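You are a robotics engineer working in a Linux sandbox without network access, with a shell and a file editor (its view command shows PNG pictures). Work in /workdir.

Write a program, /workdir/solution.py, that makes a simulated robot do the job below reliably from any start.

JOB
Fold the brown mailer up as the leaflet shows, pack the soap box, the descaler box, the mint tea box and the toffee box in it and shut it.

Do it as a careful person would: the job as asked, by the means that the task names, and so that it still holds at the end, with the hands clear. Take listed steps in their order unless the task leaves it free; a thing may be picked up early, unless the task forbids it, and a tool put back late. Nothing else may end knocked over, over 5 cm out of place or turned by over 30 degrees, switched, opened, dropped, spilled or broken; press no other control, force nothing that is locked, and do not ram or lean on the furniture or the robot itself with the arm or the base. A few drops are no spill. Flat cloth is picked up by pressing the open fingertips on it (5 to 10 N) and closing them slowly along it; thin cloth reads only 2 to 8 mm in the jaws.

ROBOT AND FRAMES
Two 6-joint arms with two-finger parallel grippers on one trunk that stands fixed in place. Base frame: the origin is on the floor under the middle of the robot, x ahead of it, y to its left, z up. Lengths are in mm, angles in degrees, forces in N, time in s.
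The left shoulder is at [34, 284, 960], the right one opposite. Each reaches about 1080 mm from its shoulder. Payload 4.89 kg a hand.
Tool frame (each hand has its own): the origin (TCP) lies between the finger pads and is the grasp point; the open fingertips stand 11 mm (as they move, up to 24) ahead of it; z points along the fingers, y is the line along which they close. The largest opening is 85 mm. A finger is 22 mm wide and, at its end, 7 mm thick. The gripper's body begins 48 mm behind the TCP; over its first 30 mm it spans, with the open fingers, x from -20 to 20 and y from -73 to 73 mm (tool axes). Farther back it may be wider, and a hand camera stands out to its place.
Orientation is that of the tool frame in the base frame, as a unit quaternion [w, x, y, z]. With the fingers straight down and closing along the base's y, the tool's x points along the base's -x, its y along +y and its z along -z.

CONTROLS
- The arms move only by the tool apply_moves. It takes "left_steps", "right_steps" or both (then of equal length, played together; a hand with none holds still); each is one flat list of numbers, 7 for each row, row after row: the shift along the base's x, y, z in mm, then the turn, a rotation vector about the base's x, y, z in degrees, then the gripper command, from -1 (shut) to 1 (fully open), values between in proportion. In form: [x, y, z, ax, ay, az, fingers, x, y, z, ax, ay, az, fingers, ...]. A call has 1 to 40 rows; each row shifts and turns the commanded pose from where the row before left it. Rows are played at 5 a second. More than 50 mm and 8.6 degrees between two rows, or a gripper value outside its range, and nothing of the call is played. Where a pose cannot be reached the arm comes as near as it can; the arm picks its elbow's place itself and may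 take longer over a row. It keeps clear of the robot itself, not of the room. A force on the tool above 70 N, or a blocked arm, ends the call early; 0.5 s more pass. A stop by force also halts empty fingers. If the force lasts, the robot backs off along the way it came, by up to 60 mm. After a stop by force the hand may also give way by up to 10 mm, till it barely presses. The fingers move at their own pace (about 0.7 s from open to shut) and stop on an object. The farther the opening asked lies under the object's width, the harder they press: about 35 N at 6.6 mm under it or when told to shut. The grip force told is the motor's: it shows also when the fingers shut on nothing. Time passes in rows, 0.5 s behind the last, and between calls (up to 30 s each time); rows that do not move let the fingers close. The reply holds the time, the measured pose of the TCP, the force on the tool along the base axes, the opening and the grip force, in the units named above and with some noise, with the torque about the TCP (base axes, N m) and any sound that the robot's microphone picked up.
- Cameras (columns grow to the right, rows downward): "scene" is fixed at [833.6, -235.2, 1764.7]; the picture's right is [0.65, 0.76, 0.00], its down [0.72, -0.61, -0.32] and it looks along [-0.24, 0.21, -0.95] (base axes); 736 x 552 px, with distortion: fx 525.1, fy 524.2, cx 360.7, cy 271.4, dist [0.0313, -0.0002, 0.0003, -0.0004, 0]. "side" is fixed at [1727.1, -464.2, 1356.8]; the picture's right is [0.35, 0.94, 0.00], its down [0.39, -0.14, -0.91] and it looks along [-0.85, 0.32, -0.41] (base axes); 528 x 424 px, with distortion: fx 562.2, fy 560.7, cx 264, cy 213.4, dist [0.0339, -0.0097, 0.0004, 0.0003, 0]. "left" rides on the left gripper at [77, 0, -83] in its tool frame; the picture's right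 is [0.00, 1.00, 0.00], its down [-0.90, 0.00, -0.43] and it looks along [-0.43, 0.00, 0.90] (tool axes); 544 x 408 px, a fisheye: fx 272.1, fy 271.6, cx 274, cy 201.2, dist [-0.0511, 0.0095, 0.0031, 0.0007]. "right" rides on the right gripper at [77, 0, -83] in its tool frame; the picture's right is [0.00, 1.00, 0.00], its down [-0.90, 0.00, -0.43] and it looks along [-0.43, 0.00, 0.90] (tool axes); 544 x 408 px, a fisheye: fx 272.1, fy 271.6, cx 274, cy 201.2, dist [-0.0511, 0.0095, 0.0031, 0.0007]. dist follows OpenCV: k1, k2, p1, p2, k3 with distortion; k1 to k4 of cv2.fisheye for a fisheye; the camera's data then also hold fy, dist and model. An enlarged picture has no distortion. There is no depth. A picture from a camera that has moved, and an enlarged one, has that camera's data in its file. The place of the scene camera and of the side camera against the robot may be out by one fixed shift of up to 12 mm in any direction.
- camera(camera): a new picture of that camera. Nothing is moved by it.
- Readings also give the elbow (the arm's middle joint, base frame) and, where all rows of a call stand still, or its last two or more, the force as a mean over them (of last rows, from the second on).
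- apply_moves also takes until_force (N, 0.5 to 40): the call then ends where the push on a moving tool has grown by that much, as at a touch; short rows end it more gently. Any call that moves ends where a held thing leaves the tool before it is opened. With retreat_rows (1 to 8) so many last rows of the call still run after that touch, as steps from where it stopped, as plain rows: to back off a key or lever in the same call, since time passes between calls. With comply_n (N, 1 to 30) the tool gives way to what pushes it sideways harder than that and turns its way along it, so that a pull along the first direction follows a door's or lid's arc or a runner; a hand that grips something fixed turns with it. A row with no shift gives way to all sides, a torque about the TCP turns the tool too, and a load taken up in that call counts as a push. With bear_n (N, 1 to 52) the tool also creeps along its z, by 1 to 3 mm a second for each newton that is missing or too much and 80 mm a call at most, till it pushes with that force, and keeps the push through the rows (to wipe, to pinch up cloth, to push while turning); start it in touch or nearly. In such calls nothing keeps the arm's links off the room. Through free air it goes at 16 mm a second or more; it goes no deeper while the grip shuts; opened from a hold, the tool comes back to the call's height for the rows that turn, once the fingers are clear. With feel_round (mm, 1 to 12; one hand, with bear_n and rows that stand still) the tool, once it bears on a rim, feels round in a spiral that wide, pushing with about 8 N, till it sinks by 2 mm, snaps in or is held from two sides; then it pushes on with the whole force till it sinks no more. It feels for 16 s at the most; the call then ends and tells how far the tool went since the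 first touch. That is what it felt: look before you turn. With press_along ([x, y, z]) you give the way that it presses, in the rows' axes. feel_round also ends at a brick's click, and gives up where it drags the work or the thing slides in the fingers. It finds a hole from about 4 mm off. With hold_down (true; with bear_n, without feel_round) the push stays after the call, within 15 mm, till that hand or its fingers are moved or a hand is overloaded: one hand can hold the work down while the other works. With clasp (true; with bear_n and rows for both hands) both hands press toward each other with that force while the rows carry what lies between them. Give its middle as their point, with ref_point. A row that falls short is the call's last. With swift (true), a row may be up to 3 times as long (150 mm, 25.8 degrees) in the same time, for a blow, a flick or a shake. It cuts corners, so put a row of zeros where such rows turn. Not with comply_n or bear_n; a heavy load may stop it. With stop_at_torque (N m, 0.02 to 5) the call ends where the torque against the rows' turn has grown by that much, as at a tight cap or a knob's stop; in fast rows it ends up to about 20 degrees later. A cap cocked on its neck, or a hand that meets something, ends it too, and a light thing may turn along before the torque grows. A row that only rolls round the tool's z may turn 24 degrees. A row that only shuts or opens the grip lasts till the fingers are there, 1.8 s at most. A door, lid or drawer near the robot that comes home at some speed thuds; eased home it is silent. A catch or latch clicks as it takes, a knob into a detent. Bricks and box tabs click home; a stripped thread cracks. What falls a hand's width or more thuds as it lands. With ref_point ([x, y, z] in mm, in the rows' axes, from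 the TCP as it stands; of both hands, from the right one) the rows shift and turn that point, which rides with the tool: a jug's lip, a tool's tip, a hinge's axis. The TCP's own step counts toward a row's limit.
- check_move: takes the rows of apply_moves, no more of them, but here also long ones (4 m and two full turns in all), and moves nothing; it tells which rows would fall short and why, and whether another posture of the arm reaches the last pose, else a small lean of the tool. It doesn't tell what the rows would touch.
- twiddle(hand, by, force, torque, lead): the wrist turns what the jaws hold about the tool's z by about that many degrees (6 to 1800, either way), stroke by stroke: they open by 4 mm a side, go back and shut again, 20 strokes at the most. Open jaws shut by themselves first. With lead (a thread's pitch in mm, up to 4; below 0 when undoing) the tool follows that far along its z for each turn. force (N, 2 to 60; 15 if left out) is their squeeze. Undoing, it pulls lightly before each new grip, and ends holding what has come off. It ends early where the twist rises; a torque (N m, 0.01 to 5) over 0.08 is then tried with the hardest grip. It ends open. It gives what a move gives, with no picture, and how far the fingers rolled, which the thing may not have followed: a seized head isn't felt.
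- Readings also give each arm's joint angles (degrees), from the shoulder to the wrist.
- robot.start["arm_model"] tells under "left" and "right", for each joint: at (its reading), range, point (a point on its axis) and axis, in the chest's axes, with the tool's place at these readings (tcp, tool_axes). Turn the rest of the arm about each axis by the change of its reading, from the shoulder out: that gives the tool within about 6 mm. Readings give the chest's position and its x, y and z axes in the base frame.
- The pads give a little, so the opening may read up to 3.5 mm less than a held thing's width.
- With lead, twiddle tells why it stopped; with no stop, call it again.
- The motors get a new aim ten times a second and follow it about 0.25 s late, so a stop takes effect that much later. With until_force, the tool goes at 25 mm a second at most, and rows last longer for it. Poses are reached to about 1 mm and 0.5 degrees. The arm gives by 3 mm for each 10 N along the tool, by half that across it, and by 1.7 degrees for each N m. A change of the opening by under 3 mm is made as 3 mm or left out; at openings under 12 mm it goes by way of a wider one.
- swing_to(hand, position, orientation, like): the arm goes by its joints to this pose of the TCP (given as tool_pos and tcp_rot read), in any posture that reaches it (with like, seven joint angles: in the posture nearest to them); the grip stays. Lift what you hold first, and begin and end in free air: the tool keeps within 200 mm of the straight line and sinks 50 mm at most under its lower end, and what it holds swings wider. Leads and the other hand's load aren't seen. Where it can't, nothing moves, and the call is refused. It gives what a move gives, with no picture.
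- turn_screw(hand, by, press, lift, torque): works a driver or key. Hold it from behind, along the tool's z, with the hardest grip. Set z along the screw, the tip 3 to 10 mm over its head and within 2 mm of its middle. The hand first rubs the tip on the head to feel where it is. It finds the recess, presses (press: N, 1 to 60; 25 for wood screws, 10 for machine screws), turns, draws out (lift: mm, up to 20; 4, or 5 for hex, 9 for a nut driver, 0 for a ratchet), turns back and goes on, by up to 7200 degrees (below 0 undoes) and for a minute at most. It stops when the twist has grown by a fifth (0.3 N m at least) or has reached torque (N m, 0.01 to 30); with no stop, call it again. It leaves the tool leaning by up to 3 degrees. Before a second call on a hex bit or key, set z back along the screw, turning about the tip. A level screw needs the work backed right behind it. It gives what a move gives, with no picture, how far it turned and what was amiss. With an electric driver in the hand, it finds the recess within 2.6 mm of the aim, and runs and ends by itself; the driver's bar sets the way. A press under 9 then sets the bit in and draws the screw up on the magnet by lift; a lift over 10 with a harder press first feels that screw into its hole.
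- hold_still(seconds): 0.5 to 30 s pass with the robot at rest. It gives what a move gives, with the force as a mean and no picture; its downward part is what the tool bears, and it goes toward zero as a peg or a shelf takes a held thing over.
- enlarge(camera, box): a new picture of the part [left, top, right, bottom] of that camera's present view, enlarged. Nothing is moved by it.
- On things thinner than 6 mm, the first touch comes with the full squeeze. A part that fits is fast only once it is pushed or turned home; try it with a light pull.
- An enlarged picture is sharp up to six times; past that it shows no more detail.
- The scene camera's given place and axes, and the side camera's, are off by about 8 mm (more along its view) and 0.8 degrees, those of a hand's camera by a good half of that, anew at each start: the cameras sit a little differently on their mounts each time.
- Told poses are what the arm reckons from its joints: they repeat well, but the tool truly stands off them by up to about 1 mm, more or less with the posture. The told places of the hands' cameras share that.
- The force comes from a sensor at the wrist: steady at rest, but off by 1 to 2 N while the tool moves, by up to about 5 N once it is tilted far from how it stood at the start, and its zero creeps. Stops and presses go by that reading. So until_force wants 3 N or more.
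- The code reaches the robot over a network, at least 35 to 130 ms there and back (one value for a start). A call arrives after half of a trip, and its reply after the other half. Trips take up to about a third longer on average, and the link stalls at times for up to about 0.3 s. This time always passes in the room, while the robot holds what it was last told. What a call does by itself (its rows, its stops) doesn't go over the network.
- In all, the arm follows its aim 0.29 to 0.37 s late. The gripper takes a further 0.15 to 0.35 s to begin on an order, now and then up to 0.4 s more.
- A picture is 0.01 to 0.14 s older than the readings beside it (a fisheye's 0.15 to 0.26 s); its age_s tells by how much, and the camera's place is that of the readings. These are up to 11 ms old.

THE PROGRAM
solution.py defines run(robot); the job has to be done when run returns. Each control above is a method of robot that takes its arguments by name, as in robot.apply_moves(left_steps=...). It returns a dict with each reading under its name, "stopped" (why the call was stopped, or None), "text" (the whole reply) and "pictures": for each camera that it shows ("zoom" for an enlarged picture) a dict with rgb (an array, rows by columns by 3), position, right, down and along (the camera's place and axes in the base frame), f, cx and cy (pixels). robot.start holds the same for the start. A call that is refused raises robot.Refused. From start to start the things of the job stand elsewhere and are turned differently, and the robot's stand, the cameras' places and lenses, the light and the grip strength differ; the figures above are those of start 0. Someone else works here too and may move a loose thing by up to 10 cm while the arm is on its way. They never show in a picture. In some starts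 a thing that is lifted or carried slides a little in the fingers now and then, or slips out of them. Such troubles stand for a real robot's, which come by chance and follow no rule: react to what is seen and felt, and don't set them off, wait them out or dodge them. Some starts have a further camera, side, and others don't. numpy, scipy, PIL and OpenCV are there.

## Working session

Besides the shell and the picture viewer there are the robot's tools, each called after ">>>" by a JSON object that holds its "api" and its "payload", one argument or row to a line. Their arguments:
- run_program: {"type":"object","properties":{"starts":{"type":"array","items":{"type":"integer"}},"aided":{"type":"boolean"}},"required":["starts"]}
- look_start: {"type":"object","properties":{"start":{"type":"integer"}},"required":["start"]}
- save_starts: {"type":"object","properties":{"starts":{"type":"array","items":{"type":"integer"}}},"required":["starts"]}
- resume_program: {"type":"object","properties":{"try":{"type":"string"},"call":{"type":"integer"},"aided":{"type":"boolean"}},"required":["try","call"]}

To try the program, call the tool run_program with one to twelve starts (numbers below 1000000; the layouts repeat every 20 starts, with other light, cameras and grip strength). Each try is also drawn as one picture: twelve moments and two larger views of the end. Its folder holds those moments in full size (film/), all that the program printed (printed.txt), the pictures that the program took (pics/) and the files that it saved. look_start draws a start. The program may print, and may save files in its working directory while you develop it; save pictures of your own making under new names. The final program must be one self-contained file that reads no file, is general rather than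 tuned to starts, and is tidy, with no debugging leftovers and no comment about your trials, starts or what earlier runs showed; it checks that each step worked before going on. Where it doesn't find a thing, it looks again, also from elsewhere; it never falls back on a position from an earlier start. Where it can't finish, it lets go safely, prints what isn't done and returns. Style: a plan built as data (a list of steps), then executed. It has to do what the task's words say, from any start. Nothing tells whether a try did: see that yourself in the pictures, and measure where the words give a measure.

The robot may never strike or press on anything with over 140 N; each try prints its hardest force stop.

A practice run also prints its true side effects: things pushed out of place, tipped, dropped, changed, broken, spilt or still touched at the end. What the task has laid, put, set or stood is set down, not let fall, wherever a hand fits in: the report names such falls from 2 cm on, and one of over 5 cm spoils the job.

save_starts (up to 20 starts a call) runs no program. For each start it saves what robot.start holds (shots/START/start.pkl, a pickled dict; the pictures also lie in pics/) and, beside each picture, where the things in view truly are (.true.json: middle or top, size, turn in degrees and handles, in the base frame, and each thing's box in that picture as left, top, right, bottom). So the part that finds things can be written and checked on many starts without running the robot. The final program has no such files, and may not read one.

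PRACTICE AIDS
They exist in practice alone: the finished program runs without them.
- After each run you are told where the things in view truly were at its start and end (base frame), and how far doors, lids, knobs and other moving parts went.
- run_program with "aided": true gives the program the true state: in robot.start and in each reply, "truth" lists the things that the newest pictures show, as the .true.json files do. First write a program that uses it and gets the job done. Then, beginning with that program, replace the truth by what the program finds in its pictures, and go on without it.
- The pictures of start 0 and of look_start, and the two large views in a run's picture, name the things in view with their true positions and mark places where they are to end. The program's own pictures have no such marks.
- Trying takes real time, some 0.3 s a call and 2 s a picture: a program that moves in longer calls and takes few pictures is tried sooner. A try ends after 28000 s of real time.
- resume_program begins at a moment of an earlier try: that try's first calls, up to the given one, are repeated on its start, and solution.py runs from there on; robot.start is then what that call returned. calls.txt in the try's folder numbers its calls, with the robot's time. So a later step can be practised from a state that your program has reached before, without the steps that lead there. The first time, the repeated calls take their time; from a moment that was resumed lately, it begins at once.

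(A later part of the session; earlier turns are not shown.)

>>> {"api": "run_program", "payload": {
  "starts": [21,22,24,26,27,30,31,32,37,38],
  "aided": true
}}

```text
start 21: the program ran to its end; ended at 139 s after 81 calls; force stops 0; side effects: none; picture: runs/031_start21/film.png
truly, at the start (base frame, mm): brown mailer middle [681.0, -97.0, 741.0], turned 35.0 degrees; soap box middle [330.0, -59.0, 749.0], turned -22.0 degrees; brown mailer inside top [679.0, -94.0, 743.0], turned 35.0 degrees; descaler box middle [420.0, 142.0, 748.0], turned -25.0 degrees; mint tea box middle [997.0, -136.0, 749.0], turned -43.0 degrees; toffee box middle [809.0, 192.0, 748.0], turned -21.0 degrees; leaflet middle [582.0, 346.0, 873.0], turned 1.0 degrees; brown mailer left front ear middle [633.0, -239.0, 741.0], turned to -0.0 degrees (shut 90.0, open 0.0); brown mailer left outer wall middle [576.0, -171.0, 741.0], turned to -0.0 degrees (shut 90.0, open 0.0); brown mailer left wall top middle [548.0, -191.0, 741.0], turned to 0.0 degrees (shut 90.0, open 0.0); brown mailer left inner wall middle [521.0, -210.0, 741.0], turned to 0.0 degrees (shut 90.0, open 0.0); brown mailer tuck flap middle [530.0, 117.0, 741.0], turned to -0.0 degrees (shut 90.0, open 0.0); brown mailer front wall middle [733.0, -170.0, 741.0], turned to 0.0 degrees (shut 90.0, open 0.0); brown mailer right lid wing middle [668.0, 112.0, 741.0], turned to 0.0 degrees (shut 90.0, open 0.0); brown mailer left back ear middle [532.0, -95.0, 741.0], turned to 0.0 degrees (shut 90.0, open 0.0); brown mailer lid middle [579.0, 48.0, 741.0], turned to -0.0 degrees (shut 90.0, open 0.0)
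truly, at the end (base frame, mm): brown mailer middle [681.0, -97.0, 741.0], turned 35.0 degrees; soap box middle [279.0, -39.0, 749.0], turned -23.0 degrees; brown mailer inside top [679.0, -94.0, 743.0], turned 35.0 degrees; descaler box middle [279.0, 140.0, 748.0], turned -25.0 degrees; mint tea box middle [282.0, 266.0, 749.0], turned 49.0 degrees; toffee box middle [809.0, 192.0, 748.0], turned -21.0 degrees; brown mailer tuck flap middle [530.0, 117.0, 741.0], turned to -0.0 degrees (shut 90.0, open 0.0); brown mailer left lid wing middle [489.0, -15.0, 741.0], turned to 0.0 degrees (shut 90.0, open 0.0); leaflet middle [582.0, 346.0, 873.0], turned 1.0 degrees; brown mailer lid middle [579.0, 48.0, 741.0], turned to -0.0 degrees (shut 90.0, open 0.0); brown mailer left back ear middle [532.0, -95.0, 741.0], turned to 0.0 degrees (shut 90.0, open 0.0)
truly, parts that move: brown mailer left front ear turns from 90 (shut) to 0 (open) degrees: -0 at the start, -0 to -0 on the way, -0 at the end; brown mailer left outer wall turns from 90 (shut) to 0 (open) degrees: -0 at the start, -0 to -0 on the way, -0 at the end; brown mailer left wall top turns from 90 (shut) to 0 (open) degrees: 0 at the start, 0 to 0 on the way, 0 at the end; brown mailer left inner wall turns from 90 (shut) to 0 (open) degrees: 0 at the start, 0 to 0 on the way, 0 at the end; brown mailer tuck flap turns from 90 (shut) to 0 (open) degrees: -0 at the start, -0 to -0 on the way, -0 at the end; brown mailer front wall turns from 90 (shut) to 0 (open) degrees: 0 at the start, 0 to 0 on the way, 0 at the end; brown mailer right lid wing turns from 90 (shut) to 0 (open) degrees: 0 at the start, 0 to 0 on the way, 0 at the end; brown mailer left back ear turns from 90 (shut) to 0 (open) degrees: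 0 at the start, 0 to 0 on the way, 0 at the end
Trying to put the toffee box ready: a hand could not reach its place
The right hand could not be drawn back: a hand could not reach its place
Trying to put the toffee box ready: a hand could not reach its place
The right hand could not be drawn back: a hand could not reach its place
Trying to put the toffee box ready: a hand could not reach its place
The right hand could not be drawn back: a hand could not reach its place
Trying to put the toffee box ready: a hand could not reach its place
The right hand could not be drawn back: a hand could not reach its place
Not done: put the toffee box ready; fold the front wall up; fold the back wall up; fold the left ears in; fold the right ears in; fold the right outer wall up; fold the left outer wall up; roll the left inner wall over and lock it; roll the right inner wall over and lock it; pack the soap box; pack the descaler box; pack the mint tea box; pack the toffee box; bend the lid's right wing; bend the lid's left wing; bend the tuck flap; shut the lid; draw the hands back

start 22: the program ran to its end; ended at 182 s after 86 calls; force stops 0; side effects: none; picture: runs/031_start22/film.png
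truly, at the start (base frame, mm): brown mailer middle [677.0, -83.0, 741.0], turned -25.0 degrees; soap box middle [389.0, -51.0, 749.0], turned -74.0 degrees; brown mailer inside top [679.0, -79.0, 743.0], turned -25.0 degrees; descaler box middle [517.0, 174.0, 748.0], turned 91.0 degrees; mint tea box middle [931.0, 152.0, 749.0], turned 114.0 degrees; toffee box middle [1010.0, -46.0, 748.0], turned -139.0 degrees; brown mailer front wall middle [639.0, -163.0, 741.0], turned to 0.0 degrees (shut 90.0, open 0.0); brown mailer left front ear middle [530.0, -111.0, 741.0], turned to -0.0 degrees (shut 90.0, open 0.0); brown mailer right front ear middle [749.0, -214.0, 741.0], turned to -0.0 degrees (shut 90.0, open 0.0); brown mailer left outer wall middle [560.0, -28.0, 741.0], turned to -0.0 degrees (shut 90.0, open 0.0); brown mailer left wall top middle [530.0, -13.0, 741.0], turned to 0.0 degrees (shut 90.0, open 0.0); leaflet middle [613.0, 376.0, 873.0], turned 6.0 degrees; brown mailer right outer wall middle [793.0, -138.0, 741.0], turned to -0.0 degrees (shut 90.0, open 0.0); brown mailer left inner wall middle [499.0, 1.0, 741.0], turned to 0.0 degrees (shut 90.0, open 0.0); brown mailer back wall middle [715.0, -2.0, 741.0], turned to -0.0 degrees (shut 90.0, open 0.0); brown mailer right wall top middle [824.0, -152.0, 741.0], turned to 0.0 degrees (shut 90.0, open 0.0)
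truly, at the end (base frame, mm): brown mailer middle [677.0, -83.0, 741.0], turned -25.0 degrees; soap box middle [389.0, -51.0, 749.0], turned -74.0 degrees; brown mailer inside top [679.0, -79.0, 743.0], turned -25.0 degrees; descaler box middle [517.0, 174.0, 748.0], turned 91.0 degrees; mint tea box middle [931.0, 152.0, 749.0], turned 114.0 degrees; toffee box middle [1010.0, -46.0, 748.0], turned -139.0 degrees; leaflet middle [613.0, 376.0, 873.0], turned 6.0 degrees
truly, parts that move: brown mailer front wall turns from 90 (shut) to 0 (open) degrees: 0 at the start, 0 to 0 on the way, 0 at the end; brown mailer left front ear turns from 90 (shut) to 0 (open) degrees: -0 at the start, -0 to -0 on the way, -0 at the end; brown mailer right front ear turns from 90 (shut) to 0 (open) degrees: -0 at the start, -0 to -0 on the way, -0 at the end; brown mailer left outer wall turns from 90 (shut) to 0 (open) degrees: -0 at the start, -0 to -0 on the way, -0 at the end; brown mailer left wall top turns from 90 (shut) to 0 (open) degrees: 0 at the start, 0 to 0 on the way, 0 at the end; brown mailer right outer wall turns from 90 (shut) to 0 (open) degrees: -0 at the start, -0 to -0 on the way, -0 at the end; brown mailer left inner wall turns from 90 (shut) to 0 (open) degrees: 0 at the start, 0 to 0 on the way, 0 at the end; brown mailer back wall turns from 90 (shut) to 0 (open) degrees: -0 at the start, -0 to -0 on the way, -0 at the end
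Trying to calibrate the cameras: the views of the mailer do not agree
Trying to calibrate the cameras: the views of the mailer do not agree
Trying to calibrate the cameras: the views of the mailer do not agree
Trying to calibrate the cameras: the views of the mailer do not agree
Not done: calibrate the cameras; find the leaflet and the boxes; put the soap box ready; put the descaler box ready; put the mint tea box ready; put the toffee box ready; fold the front wall up; fold the back wall up; fold the left ears in; fold the right ears in; fold the right outer wall up; fold the left outer wall up; roll the left inner wall over and lock it; roll the right inner wall over and lock it; pack the soap box; pack the descaler box; pack the mint tea box; pack the toffee box; bend the lid's right wing; bend the lid's left wing; bend the tuck flap; shut the lid; draw the hands back

start 24: the program ran to its end; ended at 132 s after 81 calls; force stops 0; side effects: none; picture: runs/031_start24/film.png
truly, at the start (base frame, mm): brown mailer middle [694.0, -76.0, 741.0], turned 14.0 degrees; soap box middle [371.0, -41.0, 749.0], turned -128.0 degrees; brown mailer inside top [693.0, -72.0, 743.0], turned 14.0 degrees; descaler box middle [467.0, 12.0, 748.0], turned -18.0 degrees; mint tea box middle [889.0, 85.0, 749.0], turned -74.0 degrees; toffee box middle [986.0, 129.0, 748.0], turned -45.0 degrees; brown mailer left front ear middle [598.0, -191.0, 741.0], turned to -0.0 degrees (shut 90.0, open 0.0); brown mailer left outer wall middle [569.0, -107.0, 741.0], turned to -0.0 degrees (shut 90.0, open 0.0); brown mailer front wall middle [716.0, -162.0, 741.0], turned to 0.0 degrees (shut 90.0, open 0.0); brown mailer left wall top middle [536.0, -115.0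, 741.0], turned to 0.0 degrees (shut 90.0, open 0.0); brown mailer left inner wall middle [504.0, -123.0, 741.0], turned to 0.0 degrees (shut 90.0, open 0.0); leaflet middle [645.0, 394.0, 873.0], turned -2.0 degrees; brown mailer tuck flap middle [631.0, 178.0, 741.0], turned to -0.0 degrees (shut 90.0, open 0.0); brown mailer left back ear middle [555.0, -19.0, 741.0], turned to 0.0 degrees (shut 90.0, open 0.0); brown mailer left lid wing middle [545.0, 71.0, 741.0], turned to 0.0 degrees (shut 90.0, open 0.0); brown mailer lid middle [652.0, 96.0, 741.0], turned to -0.0 degrees (shut 90.0, open 0.0)
truly, at the end (base frame, mm): brown mailer middle [694.0, -76.0, 741.0], turned 14.0 degrees; soap box middle [319.0, 60.0, 749.0], turned -88.0 degrees; brown mailer inside top [693.0, -72.0, 743.0], turned 14.0 degrees; descaler box middle [401.0, 160.0, 748.0], turned -18.0 degrees; mint tea box middle [321.0, 261.0, 749.0], turned -74.0 degrees; toffee box middle [986.0, 129.0, 748.0], turned -45.0 degrees; brown mailer left lid wing middle [545.0, 71.0, 741.0], turned to 0.0 degrees (shut 90.0, open 0.0); brown mailer tuck flap middle [631.0, 178.0, 741.0], turned to -0.0 degrees (shut 90.0, open 0.0); leaflet middle [645.0, 394.0, 873.0], turned -2.0 degrees; brown mailer left back ear middle [555.0, -19.0, 741.0], turned to 0.0 degrees (shut 90.0, open 0.0); brown mailer lid middle [652.0, 96.0, 741.0], turned to -0.0 degrees (shut 90.0, open 0.0); brown mailer left inner wall middle [504.0, -123.0, 741.0], turned to 0.0 degrees (shut 90.0, open 0.0)
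truly, parts that move: brown mailer left front ear turns from 90 (shut) to 0 (open) degrees: -0 at the start, -0 to -0 on the way, -0 at the end; brown mailer left outer wall turns from 90 (shut) to 0 (open) degrees: -0 at the start, -0 to -0 on the way, -0 at the end; brown mailer front wall turns from 90 (shut) to 0 (open) degrees: 0 at the start, 0 to 0 on the way, 0 at the end; brown mailer left wall top turns from 90 (shut) to 0 (open) degrees: 0 at the start, 0 to 0 on the way, 0 at the end; brown mailer left inner wall turns from 90 (shut) to 0 (open) degrees: 0 at the start, 0 to 0 on the way, 0 at the end; brown mailer tuck flap turns from 90 (shut) to 0 (open) degrees: -0 at the start, -0 to -0 on the way, -0 at the end; brown mailer left back ear turns from 90 (shut) to 0 (open) degrees: 0 at the start, 0 to 0 on the way, 0 at the end; brown mailer left lid wing turns from 90 (shut) to 0 (open) degrees: 0 at the start, 0 to 0 on the way, 0 at the end
Trying to put the toffee box ready: a hand could not reach its place
The right hand could not be drawn back: a hand could not reach its place
Trying to put the toffee box ready: a hand could not reach its place
The right hand could not be drawn back: a hand could not reach its place
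Trying to put the toffee box ready: a hand could not reach its place
The right hand could not be drawn back: a hand could not reach its place
Trying to put the toffee box ready: a hand could not reach its place
The right hand could not be drawn back: a hand could not reach its place
Not done: put the toffee box ready; fold the front wall up; fold the back wall up; fold the left ears in; fold the right ears in; fold the right outer wall up; fold the left outer wall up; roll the left inner wall over and lock it; roll the right inner wall over and lock it; pack the soap box; pack the descaler box; pack the mint tea box; pack the toffee box; bend the lid's right wing; bend the lid's left wing; bend the tuck flap; shut the lid; draw the hands back

start 26: the program ran to its end; ended at 210 s after 112 calls; force stops 0; side effects: none; picture: runs/031_start26/film.png
truly, at the start (base frame, mm): brown mailer middle [732.0, 11.0, 741.0], turned 53.0 degrees; soap box middle [382.0, -87.0, 749.0], turned 98.0 degrees; brown mailer inside top [729.0, 13.0, 743.0], turned 53.0 degrees; descaler box middle [421.0, 19.0, 748.0], turned 146.0 degrees; mint tea box middle [898.0, 255.0, 749.0], turned -147.0 degrees; toffee box middle [996.0, 48.0, 748.0], turned 28.0 degrees; leaflet middle [590.0, 381.0, 873.0], turned 5.0 degrees; brown mailer right lid wing middle [656.0, 206.0, 741.0], turned to 0.0 degrees (shut 90.0, open 0.0); brown mailer right back ear middle [735.0, 161.0, 741.0], turned to 0.0 degrees (shut 90.0, open 0.0); brown mailer left inner wall middle [614.0, -145.0, 741.0], turned to 0.0 degrees (shut 90.0, open 0.0); brown mailer left wall top middle [634.0, -119.0, 741.0], turned to 0.0 degrees (shut 90.0, open 0.0); brown mailer right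 inner wall middle [851.0, 167.0, 741.0], turned to 0.0 degrees (shut 90.0, open 0.0); brown mailer left back ear middle [589.0, -32.0, 741.0], turned to 0.0 degrees (shut 90.0, open 0.0); brown mailer right wall top middle [831.0, 141.0, 741.0], turned to 0.0 degrees (shut 90.0, open 0.0); brown mailer left outer wall middle [655.0, -92.0, 741.0], turned to -0.0 degrees (shut 90.0, open 0.0); brown mailer right outer wall middle [810.0, 114.0, 741.0], turned to -0.0 degrees (shut 90.0, open 0.0)
truly, at the end (base frame, mm): brown mailer middle [732.0, 11.0, 741.0], turned 53.0 degrees; soap box middle [300.0, -80.0, 749.0], turned 104.0 degrees; brown mailer inside top [729.0, 13.0, 743.0], turned 53.0 degrees; descaler box middle [340.0, 40.0, 748.0], turned 146.0 degrees; mint tea box middle [344.0, 168.0, 749.0], turned -96.0 degrees; toffee box middle [996.0, 48.0, 748.0], turned 28.0 degrees; leaflet middle [590.0, 381.0, 873.0], turned 5.0 degrees
truly, parts that move: brown mailer right lid wing turns from 90 (shut) to 0 (open) degrees: 0 at the start, 0 to 0 on the way, 0 at the end; brown mailer right back ear turns from 90 (shut) to 0 (open) degrees: 0 at the start, 0 to 0 on the way, 0 at the end; brown mailer left inner wall turns from 90 (shut) to 0 (open) degrees: 0 at the start, 0 to 0 on the way, 0 at the end; brown mailer left wall top turns from 90 (shut) to 0 (open) degrees: 0 at the start, 0 to 0 on the way, 0 at the end; brown mailer right inner wall turns from 90 (shut) to 0 (open) degrees: 0 at the start, 0 to 0 on the way, 0 at the end; brown mailer left back ear turns from 90 (shut) to 0 (open) degrees: 0 at the start, 0 to 0 on the way, 0 at the end; brown mailer right wall top turns from 90 (shut) to 0 (open) degrees: 0 at the start,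 0 to 0 on the way, 0 at the end; brown mailer left outer wall turns from 90 (shut) to 0 (open) degrees: -0 at the start, -0 to -0 on the way, -0 at the end
Trying to put the soap box ready: the soap box is not in the jaws
Trying to put the toffee box ready: the toffee box is not to be seen as expected
Trying to put the toffee box ready: the toffee box is not to be seen as expected
Trying to put the toffee box ready: the toffee box is not to be seen as expected
Trying to put the toffee box ready: the toffee box is not to be seen as expected
Not done: put the toffee box ready; fold the front wall up; fold the back wall up; fold the left ears in; fold the right ears in; fold the right outer wall up; fold the left outer wall up; roll the left inner wall over and lock it; roll the right inner wall over and lock it; pack the soap box; pack the descaler box; pack the mint tea box; pack the toffee box; bend the lid's right wing; bend the lid's left wing; bend the tuck flap; shut the lid; draw the hands back

start 27: the program ran to its end; ended at 985 s after 530 calls; force stops 0; side effects: none; picture: runs/031_start27/film.png
truly, at the start (base frame, mm): brown mailer middle [616.0, -46.0, 741.0], turned -32.0 degrees; soap box middle [304.0, -139.0, 749.0], turned -83.0 degrees; brown mailer inside top [618.0, -43.0, 743.0], turned -32.0 degrees; descaler box middle [352.0, 91.0, 748.0], turned 107.0 degrees; mint tea box middle [994.0, -119.0, 749.0], turned 145.0 degrees; toffee box middle [951.0, 16.0, 748.0], turned -163.0 degrees; leaflet middle [586.0, 322.0, 873.0], turned 4.0 degrees; brown mailer left back ear middle [560.0, 93.0, 741.0], turned to 0.0 degrees (shut 90.0, open 0.0); brown mailer left lid wing middle [618.0, 163.0, 741.0], turned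 to 0.0 degrees (shut 90.0, open 0.0); brown mailer left wall top middle [478.0, 40.0, 741.0], turned to 0.0 degrees (shut 90.0, open 0.0); brown mailer left outer wall middle [507.0, 22.0, 741.0], turned to -0.0 degrees (shut 90.0, open 0.0); brown mailer left inner wall middle [450.0, 58.0, 741.0], turned to 0.0 degrees (shut 90.0, open 0.0); brown mailer back wall middle [664.0, 30.0, 741.0], turned to -0.0 degrees (shut 90.0, open 0.0); brown mailer lid middle [710.0, 105.0, 741.0], turned to -0.0 degrees (shut 90.0, open 0.0); brown mailer left front ear middle [467.0, -57.0, 741.0], turned to -0.0 degrees (shut 90.0, open 0.0); brown mailer tuck flap middle [755.0, 176.0, 741.0], turned to -0.0 degrees (shut 90.0, open 0.0)
truly, at the end (base frame, mm): brown mailer middle [593.0, -135.0, 741.0], turned -91.0 degrees; soap box middle [623.0, -89.0, 752.0], turned 89.0 degrees; brown mailer inside top [597.0, -135.0, 743.0], turned -91.0 degrees; descaler box middle [621.0, -177.0, 751.0], turned -91.0 degrees; mint tea box middle [570.0, -89.0, 752.0], turned -91.0 degrees; toffee box middle [570.0, -178.0, 751.0], turned 90.0 degrees; leaflet middle [586.0, 322.0, 873.0], turned 4.0 degrees
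truly, parts that move: brown mailer left back ear turns from 90 (shut) to 0 (open) degrees: 0 at the start, -25.9 to 148.5 on the way, 89.6 at the end; brown mailer left lid wing turns from 90 (shut) to 0 (open) degrees: 0 at the start, 0 to 159.6 on the way, 93.6 at the end; brown mailer left wall top turns from 90 (shut) to 0 (open) degrees: 0 at the start, -0.9 to 98.2 on the way, 91 at the end; brown mailer left outer wall turns from 90 (shut) to 0 (open) degrees: -0 at the start, -0.4 to 90.4 on the way, 89.5 at the end; brown mailer left inner wall turns from 90 (shut) to 0 (open) degrees: 0 at the start, 0 to 109.3 on the way, 88.3 at the end; brown mailer back wall turns from 90 (shut) to 0 (open) degrees: -0 at the start, -0 to 147.1 on the way, 90.6 at the end; brown mailer lid turns from 90 (shut) to 0 (open) degrees: -0 at the start, -34.8 to 90.4 on the way, 90.4 at the end; brown mailer left front ear turns from 90 (shut) to 0 (open) degrees: -0 at the start, -20.8 to 154.5 on the way, 89.5 at the end
Trying to put the mint tea box ready: the mint tea box is not in the jaws
Trying to roll the left inner wall over and lock it: the mailer is not to be seen as expected
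The mailer is folded, packed and shut.

start 30: the program ran to its end; ended at 1036 s after 577 calls; force stops 0; side effects: welcome tea on the floor; picture: runs/031_start30/film.png
truly, at the start (base frame, mm): brown mailer middle [690.0, -101.0, 741.0], turned -8.0 degrees; soap box middle [282.0, -30.0, 749.0], turned 150.0 degrees; brown mailer inside top [691.0, -97.0, 743.0], turned -8.0 degrees; descaler box middle [472.0, 104.0, 748.0], turned -76.0 degrees; mint tea box middle [867.0, 147.0, 749.0], turned -116.0 degrees; toffee box middle [1005.0, 90.0, 748.0], turned 75.0 degrees; brown mailer front wall middle [678.0, -190.0, 741.0], turned to 0.0 degrees (shut 90.0, open 0.0); leaflet middle [571.0, 332.0, 873.0], turned 1.0 degrees; brown mailer right front ear middle [798.0, -205.0, 741.0], turned to -0.0 degrees (shut 90.0, open 0.0); brown mailer left front ear middle [558.0, -172.0, 741.0], turned to -0.0 degrees (shut 90.0, open 0.0); brown mailer right outer wall middle [818.0, -119.0, 741.0], turned to -0.0 degrees (shut 90.0, open 0.0); brown mailer right wall top middle [852.0, -124.0, 741.0], turned to 0.0 degrees (shut 90.0, open 0.0); brown mailer left outer wall middle [562.0, -83.0, 741.0], turned to -0.0 degrees (shut 90.0, open 0.0); brown mailer right inner wall middle [884.0, -128.0, 741.0], turned to 0.0 degrees (shut 90.0, open 0.0); brown mailer left wall top middle [529.0, -78.0, 741.0], turned to 0.0 degrees (shut 90.0, open 0.0); brown mailer back wall middle [703.0, -12.0, 741.0], turned to -0.0 degrees (shut 90.0, open 0.0)
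truly, at the end (base frame, mm): brown mailer middle [647.0, -361.0, 84.0], turned -159.0 degrees; soap box middle [654.0, -456.0, 12.0], turned -44.0 degrees; brown mailer inside top [646.0, -360.0, 80.0], turned -159.0 degrees; descaler box middle [599.0, -392.0, 34.0], turned -11.0 degrees; mint tea box middle [631.0, -565.0, 9.0], turned 147.0 degrees; toffee box middle [622.0, -491.0, 37.0], turned 119.0 degrees; leaflet middle [571.0, 332.0, 873.0], turned 1.0 degrees
truly, parts that move: brown mailer front wall turns from 90 (shut) to 0 (open) degrees: 0 at the start, 0 to 143.1 on the way, 90.4 at the end; brown mailer right front ear turns from 90 (shut) to 0 (open) degrees: -0 at the start, -18.9 to 162.9 on the way, 89.5 at the end; brown mailer left front ear turns from 90 (shut) to 0 (open) degrees: -0 at the start, -18.9 to 158.9 on the way, 89.5 at the end; brown mailer right outer wall turns from 90 (shut) to 0 (open) degrees: -0 at the start, -2 to 90.4 on the way, 89.5 at the end; brown mailer right wall top turns from 90 (shut) to 0 (open) degrees: 0 at the start, 0 to 99.6 on the way, 89.3 at the end; brown mailer left outer wall turns from 90 (shut) to 0 (open) degrees: -0 at the start, -0.4 to 90.4 on the way, 89.6 at the end; brown mailer right inner wall turns from 90 (shut) to 0 (open) degrees: 0 at the start, 0 to 109.3 on the way, 89.7 at the end; brown mailer left wall top turns from 90 (shut) to 0 (open) degrees: 0 at the start, -0.9 to 93.9 on the way, 92 at the end
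Trying to put the mint tea box ready: the mint tea box is not in the jaws
Trying to pack the toffee box: the toffee box is not in the jaws
Trying to shut the lid: the mailer is not to be seen as expected
Trying to shut the lid: there is no room for the arms
Trying to shut the lid: there is no room for the arms
Trying to shut the lid: there is no room for the arms
Not done: shut the lid; draw the hands back

start 31: the program ran to its end; ended at 18 s after 19 calls; force stops 0; side effects: none; picture: runs/031_start31/film.png
truly, at the start (base frame, mm): brown mailer middle [679.0, 73.0, 741.0], turned 149.0 degrees; soap box middle [381.0, -16.0, 749.0], turned -126.0 degrees; brown mailer inside top [677.0, 70.0, 743.0], turned 149.0 degrees; descaler box middle [379.0, 102.0, 748.0], turned 139.0 degrees; mint tea box middle [1063.0, -136.0, 749.0], turned 2.0 degrees; toffee box middle [965.0, -43.0, 748.0], turned -50.0 degrees; brown mailer tuck flap middle [543.0, -150.0, 741.0], turned to -0.0 degrees (shut 90.0, open 0.0); brown mailer right inner wall middle [511.0, 175.0, 741.0], turned to 0.0 degrees (shut 90.0, open 0.0); brown mailer right wall top middle [540.0, 158.0, 741.0], turned to 0.0 degrees (shut 90.0, open 0.0); brown mailer right outer wall middle [569.0, 140.0, 741.0], turned to -0.0 degrees (shut 90.0, open 0.0); brown mailer right front ear middle [621.0, 212.0, 741.0], turned to -0.0 degrees (shut 90.0, open 0.0); brown mailer lid middle [587.0, -78.0, 741.0], turned to -0.0 degrees (shut 90.0, open 0.0); brown mailer right back ear middle [530.0, 61.0, 741.0], turned to 0.0 degrees (shut 90.0, open 0.0); brown mailer left lid wing middle [680.0, -136.0, 741.0], turned to 0.0 degrees (shut 90.0, open 0.0); brown mailer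 right lid wing middle [493.0, -22.0, 741.0], turned to 0.0 degrees (shut 90.0, open 0.0); leaflet middle [769.0, 327.0, 873.0], turned -3.0 degrees
truly, at the end (base frame, mm): brown mailer middle [679.0, 73.0, 741.0], turned 149.0 degrees; soap box middle [381.0, -16.0, 749.0], turned -126.0 degrees; brown mailer inside top [677.0, 70.0, 743.0], turned 149.0 degrees; descaler box middle [379.0, 102.0, 748.0], turned 139.0 degrees; mint tea box middle [1063.0, -136.0, 749.0], turned 2.0 degrees; toffee box middle [965.0, -43.0, 748.0], turned -50.0 degrees
truly, parts that move: brown mailer tuck flap turns from 90 (shut) to 0 (open) degrees: -0 at the start, -0 to -0 on the way, -0 at the end; brown mailer right inner wall turns from 90 (shut) to 0 (open) degrees: 0 at the start, 0 to 0 on the way, 0 at the end; brown mailer right wall top turns from 90 (shut) to 0 (open) degrees: 0 at the start, 0 to 0 on the way, 0 at the end; brown mailer right outer wall turns from 90 (shut) to 0 (open) degrees: -0 at the start, -0 to -0 on the way, -0 at the end; brown mailer right front ear turns from 90 (shut) to 0 (open) degrees: -0 at the start, -0 to -0 on the way, -0 at the end; brown mailer lid turns from 90 (shut) to 0 (open) degrees: -0 at the start, -0 to -0 on the way, -0 at the end; brown mailer right back ear turns from 90 (shut) to 0 (open) degrees: 0 at the start, 0 to 0 on the way, 0 at the end; brown mailer left lid wing turns from 90 (shut) to 0 (open) degrees: 0 at the start, 0 to 0 on the way, 0 at the end
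Trying to feel the table's height: there is no room for the arms
Trying to feel the table's height: there is no room for the arms
Trying to feel the table's height: there is no room for the arms
Trying to feel the table's height: there is no room for the arms
Not done: feel the table's height; calibrate the cameras; find the leaflet and the boxes; put the soap box ready; put the descaler box ready; put the mint tea box ready; put the toffee box ready; fold the front wall up; fold the back wall up; fold the left ears in; fold the right ears in; fold the right outer wall up; fold the left outer wall up; roll the left inner wall over and lock it; roll the right inner wall over and lock it; pack the soap box; pack the descaler box; pack the mint tea box; pack the toffee box; bend the lid's right wing; bend the lid's left wing; bend the tuck flap; shut the lid; draw the hands back

start 32: the program ran to its end; ended at 179 s after 86 calls; force stops 0; side effects: none; picture: runs/031_start32/film.png
truly, at the start (base frame, mm): brown mailer middle [659.0, -204.0, 741.0], turned -27.0 degrees; soap box middle [313.0, 8.0, 749.0], turned -77.0 degrees; brown mailer inside top [661.0, -200.0, 743.0], turned -27.0 degrees; descaler box middle [293.0, -137.0, 748.0], turned 121.0 degrees; mint tea box middle [929.0, -20.0, 749.0], turned 152.0 degrees; toffee box middle [933.0, 82.0, 748.0], turned -172.0 degrees; leaflet middle [702.0, 232.0, 873.0], turned -1.0 degrees; brown mailer left lid wing middle [641.0, 5.0, 741.0], turned to 0.0 degrees (shut 90.0, open 0.0); brown mailer left back ear middle [590.0, -71.0, 741.0], turned to 0.0 degrees (shut 90.0, open 0.0); brown mailer left front ear middle [511.0, -228.0, 741.0], turned to -0.0 degrees (shut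 90.0, open 0.0); brown mailer left inner wall middle [483.0, -116.0, 741.0], turned to 0.0 degrees (shut 90.0, open 0.0); brown mailer front wall middle [619.0, -283.0, 741.0], turned to 0.0 degrees (shut 90.0, open 0.0); brown mailer tuck flap middle [776.0, 31.0, 741.0], turned to -0.0 degrees (shut 90.0, open 0.0); brown mailer lid middle [738.0, -45.0, 741.0], turned to -0.0 degrees (shut 90.0, open 0.0); brown mailer left wall top middle [513.0, -131.0, 741.0], turned to 0.0 degrees (shut 90.0, open 0.0); brown mailer left outer wall middle [543.0, -146.0, 741.0], turned to -0.0 degrees (shut 90.0, open 0.0)
truly, at the end (base frame, mm): brown mailer middle [659.0, -204.0, 741.0], turned -27.0 degrees; soap box middle [313.0, 8.0, 749.0], turned -77.0 degrees; brown mailer inside top [661.0, -200.0, 743.0], turned -27.0 degrees; descaler box middle [293.0, -137.0, 748.0], turned 121.0 degrees; mint tea box middle [929.0, -20.0, 749.0], turned 152.0 degrees; toffee box middle [933.0, 82.0, 748.0], turned -172.0 degrees
truly, parts that move: brown mailer left lid wing turns from 90 (shut) to 0 (open) degrees: 0 at the start, 0 to 0 on the way, 0 at the end; brown mailer left back ear turns from 90 (shut) to 0 (open) degrees: 0 at the start, 0 to 0 on the way, 0 at the end; brown mailer left front ear turns from 90 (shut) to 0 (open) degrees: -0 at the start, -0 to -0 on the way, -0 at the end; brown mailer left inner wall turns from 90 (shut) to 0 (open) degrees: 0 at the start, 0 to 0 on the way, 0 at the end; brown mailer front wall turns from 90 (shut) to 0 (open) degrees: 0 at the start, 0 to 0 on the way, 0 at the end; brown mailer tuck flap turns from 90 (shut) to 0 (open) degrees: -0 at the start, -0 to -0 on the way, -0 at the end; brown mailer lid turns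 from 90 (shut) to 0 (open) degrees: -0 at the start, -0 to -0 on the way, -0 at the end; brown mailer left wall top turns from 90 (shut) to 0 (open) degrees: 0 at the start, 0 to 0 on the way, 0 at the end
Trying to calibrate the cameras: the views of the mailer do not agree
Trying to calibrate the cameras: the views of the mailer do not agree
Trying to calibrate the cameras: the views of the mailer do not agree
Trying to calibrate the cameras: the views of the mailer do not agree
Not done: calibrate the cameras; find the leaflet and the boxes; put the soap box ready; put the descaler box ready; put the mint tea box ready; put the toffee box ready; fold the front wall up; fold the back wall up; fold the left ears in; fold the right ears in; fold the right outer wall up; fold the left outer wall up; roll the left inner wall over and lock it; roll the right inner wall over and lock it; pack the soap box; pack the descaler box; pack the mint tea box; pack the toffee box; bend the lid's right wing; bend the lid's left wing; bend the tuck flap; shut the lid; draw the hands back

start 37: the program ran to its end; ended at 159 s after 95 calls; force stops 0; side effects: none; picture: runs/031_start37/film.png
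truly, at the start (base frame, mm): brown mailer middle [604.0, 20.0, 741.0], turned 36.0 degrees; soap box middle [298.0, 27.0, 749.0], turned -129.0 degrees; brown mailer inside top [601.0, 23.0, 743.0], turned 36.0 degrees; descaler box middle [339.0, 278.0, 748.0], turned -124.0 degrees; mint tea box middle [868.0, 54.0, 749.0], turned 13.0 degrees; toffee box middle [941.0, 167.0, 748.0], turned 124.0 degrees; leaflet middle [710.0, 387.0, 873.0], turned 0.0 degrees; brown mailer left front ear middle [559.0, -123.0, 741.0], turned to -0.0 degrees (shut 90.0, open 0.0); brown mailer left wall top middle [473.0, -77.0, 741.0], turned to 0.0 degrees (shut 90.0, open 0.0); brown mailer left inner wall middle [446.0, -96.0, 741.0], turned to 0.0 degrees (shut 90.0, open 0.0); brown mailer left outer wall middle [500.0, -56.0, 741.0], turned to -0.0 degrees (shut 90.0, open 0.0); brown mailer front wall middle [657.0, -51.0, 741.0], turned to 0.0 degrees (shut 90.0, open 0.0); brown mailer left back ear middle [454.0, 19.0, 741.0], turned to 0.0 degrees (shut 90.0, open 0.0); brown mailer right lid wing middle [586.0, 229.0, 741.0], turned to 0.0 degrees (shut 90.0, open 0.0); brown mailer right back ear middle [649.0, 163.0, 741.0], turned to 0.0 degrees (shut 90.0, open 0.0); brown mailer back wall middle [550.0, 92.0, 741.0], turned to -0.0 degrees (shut 90.0, open 0.0)
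truly, at the end (base frame, mm): brown mailer middle [604.0, 20.0, 741.0], turned 36.0 degrees; soap box middle [298.0, 27.0, 749.0], turned -129.0 degrees; brown mailer inside top [601.0, 23.0, 743.0], turned 36.0 degrees; descaler box middle [339.0, 278.0, 748.0], turned -124.0 degrees; mint tea box middle [903.0, 20.0, 762.0], turned 29.0 degrees; toffee box middle [941.0, 167.0, 748.0], turned 124.0 degrees
truly, parts that move: brown mailer left front ear turns from 90 (shut) to 0 (open) degrees: -0 at the start, -0 to -0 on the way, -0 at the end; brown mailer left wall top turns from 90 (shut) to 0 (open) degrees: 0 at the start, 0 to 0 on the way, 0 at the end; brown mailer left inner wall turns from 90 (shut) to 0 (open) degrees: 0 at the start, 0 to 0 on the way, 0 at the end; brown mailer left outer wall turns from 90 (shut) to 0 (open) degrees: -0 at the start, -0 to -0 on the way, -0 at the end; brown mailer front wall turns from 90 (shut) to 0 (open) degrees: 0 at the start, 0 to 0 on the way, 0 at the end; brown mailer left back ear turns from 90 (shut) to 0 (open) degrees: 0 at the start, 0 to 0 on the way, 0 at the end; brown mailer right lid wing turns from 90 (shut) to 0 (open) degrees: 0 at the start, 0 to 0 on the way, 0 at the end; brown mailer right back ear turns from 90 (shut) to 0 (open) degrees: 0 at the start, 0 to 0 on the way, 0 at the end
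Trying to put the mint tea box ready: the mint tea box is not in the jaws
Trying to put the mint tea box ready: there is no room for the arms
Trying to put the mint tea box ready: there is no room for the arms
Trying to put the mint tea box ready: there is no room for the arms
Not done: put the mint tea box ready; put the toffee box ready; fold the front wall up; fold the back wall up; fold the left ears in; fold the right ears in; fold the right outer wall up; fold the left outer wall up; roll the left inner wall over and lock it; roll the right inner wall over and lock it; pack the soap box; pack the descaler box; pack the mint tea box; pack the toffee box; bend the lid's right wing; bend the lid's left wing; bend the tuck flap; shut the lid; draw the hands back

start 38: the program ran to its end; ended at 911 s after 481 calls; force stops 0; side effects: none; picture: runs/031_start38/film.png
truly, at the start (base frame, mm): brown mailer middle [655.0, -78.0, 741.0], turned -16.0 degrees; soap box middle [369.0, 144.0, 749.0], turned 40.0 degrees; brown mailer inside top [656.0, -74.0, 743.0], turned -16.0 degrees; descaler box middle [514.0, 136.0, 748.0], turned 16.0 degrees; mint tea box middle [1025.0, 155.0, 749.0], turned -50.0 degrees; toffee box middle [890.0, 20.0, 748.0], turned 53.0 degrees; leaflet middle [619.0, 365.0, 873.0], turned 6.0 degrees; brown mailer tuck flap middle [726.0, 174.0, 741.0], turned to -0.0 degrees (shut 90.0, open 0.0); brown mailer left lid wing middle [598.0, 123.0, 741.0], turned to 0.0 degrees (shut 90.0, open 0.0); brown mailer lid middle [703.0, 93.0, 741.0], turned to -0.0 degrees (shut 90.0, open 0.0); brown mailer front wall middle [631.0, -164.0, 741.0], turned to 0.0 degrees (shut 90.0, open 0.0); brown mailer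 right front ear middle [748.0, -195.0, 741.0], turned to -0.0 degrees (shut 90.0, open 0.0); brown mailer left back ear middle [562.0, 40.0, 741.0], turned to 0.0 degrees (shut 90.0, open 0.0); brown mailer right outer wall middle [780.0, -113.0, 741.0], turned to -0.0 degrees (shut 90.0, open 0.0); brown mailer left front ear middle [515.0, -130.0, 741.0], turned to -0.0 degrees (shut 90.0, open 0.0); brown mailer right wall top middle [812.0, -122.0, 741.0], turned to 0.0 degrees (shut 90.0, open 0.0)
truly, at the end (base frame, mm): brown mailer middle [594.0, -92.0, 741.0], turned -91.0 degrees; soap box middle [624.0, -46.0, 752.0], turned -92.0 degrees; brown mailer inside top [598.0, -92.0, 743.0], turned -91.0 degrees; descaler box middle [622.0, -135.0, 751.0], turned -91.0 degrees; mint tea box middle [574.0, -45.0, 752.0], turned 89.0 degrees; toffee box middle [573.0, -135.0, 751.0], turned -91.0 degrees; leaflet middle [617.0, 388.0, 873.0], turned 6.0 degrees
truly, parts that move: brown mailer tuck flap turns from 90 (shut) to 0 (open) degrees: -0 at the start, -0.5 to 114.7 on the way, 89.5 at the end; brown mailer left lid wing turns from 90 (shut) to 0 (open) degrees: 0 at the start, 0 to 159.3 on the way, 94.2 at the end; brown mailer lid turns from 90 (shut) to 0 (open) degrees: -0 at the start, -33 to 90.1 on the way, 90.1 at the end; brown mailer front wall turns from 90 (shut) to 0 (open) degrees: 0 at the start, 0 to 143.4 on the way, 89.2 at the end; brown mailer right front ear turns from 90 (shut) to 0 (open) degrees: -0 at the start, -19.7 to 153.3 on the way, 89.5 at the end; brown mailer left back ear turns from 90 (shut) to 0 (open) degrees: 0 at the start, -26.8 to 152.1 on the way, 89.6 at the end; brown mailer right outer wall turns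 from 90 (shut) to 0 (open) degrees: -0 at the start, -2 to 90.2 on the way, 89.6 at the end; brown mailer left front ear turns from 90 (shut) to 0 (open) degrees: -0 at the start, -19.7 to 155 on the way, 89.5 at the end
Trying to pack the soap box: the soap box is not in the jaws
The mailer is folded, packed and shut.
```

```bash
cd /workdir; for d in runs/031_*; do echo "== $d"; grep -E '^!!|^END|Error|SHORT' $d/log.txt | cut -c1-150; done
```

```text
== runs/031_start21
  SHORT 66 right hand out of reach, approached as far as the arm can: row 1 (row 1: the arm would meet the other arm; short by 33.0 mm and 0.0 degrees
!! Trying to put the toffee box ready: a hand could not reach its place
  SHORT 69 right hand out of reach, approached as far as the arm can: row 1 (row 1: the arm would meet the other arm; short by 9.0 mm and 0.0 degrees)
!! The right hand could not be drawn back: a hand could not reach its place
  SHORT 70 right hand out of reach, approached as far as the arm can: row 1 (row 1: the arm would meet the other arm; short by 25.0 mm and 0.0 degrees
!! Trying to put the toffee box ready: a hand could not reach its place
  SHORT 73 right hand out of reach, approached as far as the arm can: row 1 (row 1: the arm would meet the other arm; short by 13.0 mm and 0.0 degrees
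!! The right hand could not be drawn back: a hand could not reach its place
  SHORT 74 right hand out of reach, approached as far as the arm can: row 1 (row 1: the arm would meet the other arm; short by 24.0 mm and 0.0 degrees
!! Trying to put the toffee box ready: a hand could not reach its place
  SHORT 77 right hand out of reach, approached as far as the arm can: row 1 (row 1: the arm would meet the other arm; short by 13.0 mm and 0.0 degrees
!! The right hand could not be drawn back: a hand could not reach its place
  SHORT 78 right hand out of reach, approached as far as the arm can: row 1 (row 1: the arm would meet the other arm; short by 24.0 mm and 0.0 degrees
!! Trying to put the toffee box ready: a hand could not reach its place
  SHORT 81 right hand out of reach, approached as far as the arm can: row 1 (row 1: the arm would meet the other arm; short by 13.0 mm and 0.0 degrees
!! The right hand could not be drawn back: a hand could not reach its place
!! Not done: put the toffee box ready; fold the front wall up; fold the back wall up; fold the left ears in; fold the right ears in; fold the right ou
END #81 t138
== runs/031_start22
!! Trying to calibrate the cameras: the views of the mailer do not agree
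!! Trying to calibrate the cameras: the views of the mailer do not agree
!! Trying to calibrate the cameras: the views of the mailer do not agree
!! Trying to calibrate the cameras: the views of the mailer do not agree
!! Not done: calibrate the cameras; find the leaflet and the boxes; put the soap box ready; put the descaler box ready; put the mint tea box ready; pu
END #86 t182
== runs/031_start24
  SHORT 66 right hand out of reach, approached as far as the arm can: row 1 (row 1: the arm would meet the other arm; short by 28.0 mm and 0.0 degrees
!! Trying to put the toffee box ready: a hand could not reach its place
  SHORT 69 right hand out of reach, approached as far as the arm can: row 1 (row 1: the arm would meet the other arm; short by 13.0 mm and 0.0 degrees
!! The right hand could not be drawn back: a hand could not reach its place
  SHORT 70 right hand out of reach, approached as far as the arm can: row 1 (row 1: the arm would meet the other arm; short by 27.0 mm and 0.0 degrees
!! Trying to put the toffee box ready: a hand could not reach its place
  SHORT 73 right hand out of reach, approached as far as the arm can: row 1 (row 1: the arm would meet the other arm; short by 13.0 mm and 0.0 degrees
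!! The right hand could not be drawn back: a hand could not reach its place
  SHORT 74 right hand out of reach, approached as far as the arm can: row 1 (row 1: the arm would meet the other arm; short by 27.0 mm and 0.0 degrees
!! Trying to put the toffee box ready: a hand could not reach its place
  SHORT 77 right hand out of reach, approached as far as the arm can: row 1 (row 1: the arm would meet the other arm; short by 13.0 mm and 0.0 degrees
!! The right hand could not be drawn back: a hand could not reach its place
  SHORT 78 right hand out of reach, approached as far as the arm can: row 1 (row 1: the arm would meet the other arm; short by 27.0 mm and 0.0 degrees
!! Trying to put the toffee box ready: a hand could not reach its place
  SHORT 81 right hand out of reach, approached as far as the arm can: row 1 (row 1: the arm would meet the other arm; short by 13.0 mm and 0.0 degrees
!! The right hand could not be drawn back: a hand could not reach its place
!! Not done: put the toffee box ready; fold the front wall up; fold the back wall up; fold the left ears in; fold the right ears in; fold the right ou
END #81 t132
== runs/031_start26
!! Trying to put the soap box ready: the soap box is not in the jaws
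!! Trying to put the toffee box ready: the toffee box is not to be seen as expected
!! Trying to put the toffee box ready: the toffee box is not to be seen as expected
!! Trying to put the toffee box ready: the toffee box is not to be seen as expected
!! Trying to put the toffee box ready: the toffee box is not to be seen as expected
!! Not done: put the toffee box ready; fold the front wall up; fold the back wall up; fold the left ears in; fold the right ears in; fold the right ou
END #112 t210
== runs/031_start27
!! Trying to put the mint tea box ready: the mint tea box is not in the jaws
!! Trying to roll the left inner wall over and lock it: the mailer is not to be seen as expected
!! The mailer is folded, packed and shut.
END #530 t985
== runs/031_start30
!! Trying to put the mint tea box ready: the mint tea box is not in the jaws
!! Trying to pack the toffee box: the toffee box is not in the jaws
!! Trying to shut the lid: the mailer is not to be seen as expected
!! Trying to shut the lid: there is no room for the arms
!! Trying to shut the lid: there is no room for the arms
!! Trying to shut the lid: there is no room for the arms
!! Not done: shut the lid; draw the hands back
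END #577 t1036
== runs/031_start31
!! Trying to feel the table's height: there is no room for the arms
!! Trying to feel the table's height: there is no room for the arms
!! Trying to feel the table's height: there is no room for the arms
!! Trying to feel the table's height: there is no room for the arms
!! Not done: feel the table's height; calibrate the cameras; find the leaflet and the boxes; put the soap box ready; put the descaler box ready; put t
END #19 t18
== runs/031_start32
!! Trying to calibrate the cameras: the views of the mailer do not agree
!! Trying to calibrate the cameras: the views of the mailer do not agree
!! Trying to calibrate the cameras: the views of the mailer do not agree
!! Trying to calibrate the cameras: the views of the mailer do not agree
!! Not done: calibrate the cameras; find the leaflet and the boxes; put the soap box ready; put the descaler box ready; put the mint tea box ready; pu
END #86 t179
== runs/031_start37
!! Trying to put the mint tea box ready: the mint tea box is not in the jaws
!! Trying to put the mint tea box ready: there is no room for the arms
!! Trying to put the mint tea box ready: there is no room for the arms
!! Trying to put the mint tea box ready: there is no room for the arms
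!! Not done: put the mint tea box ready; put the toffee box ready; fold the front wall up; fold the back wall up; fold the left ears in; fold the righ
END #95 t159
== runs/031_start38
!! Trying to pack the soap box: the soap box is not in the jaws
!! The mailer is folded, packed and shut.
END #481 t910
```

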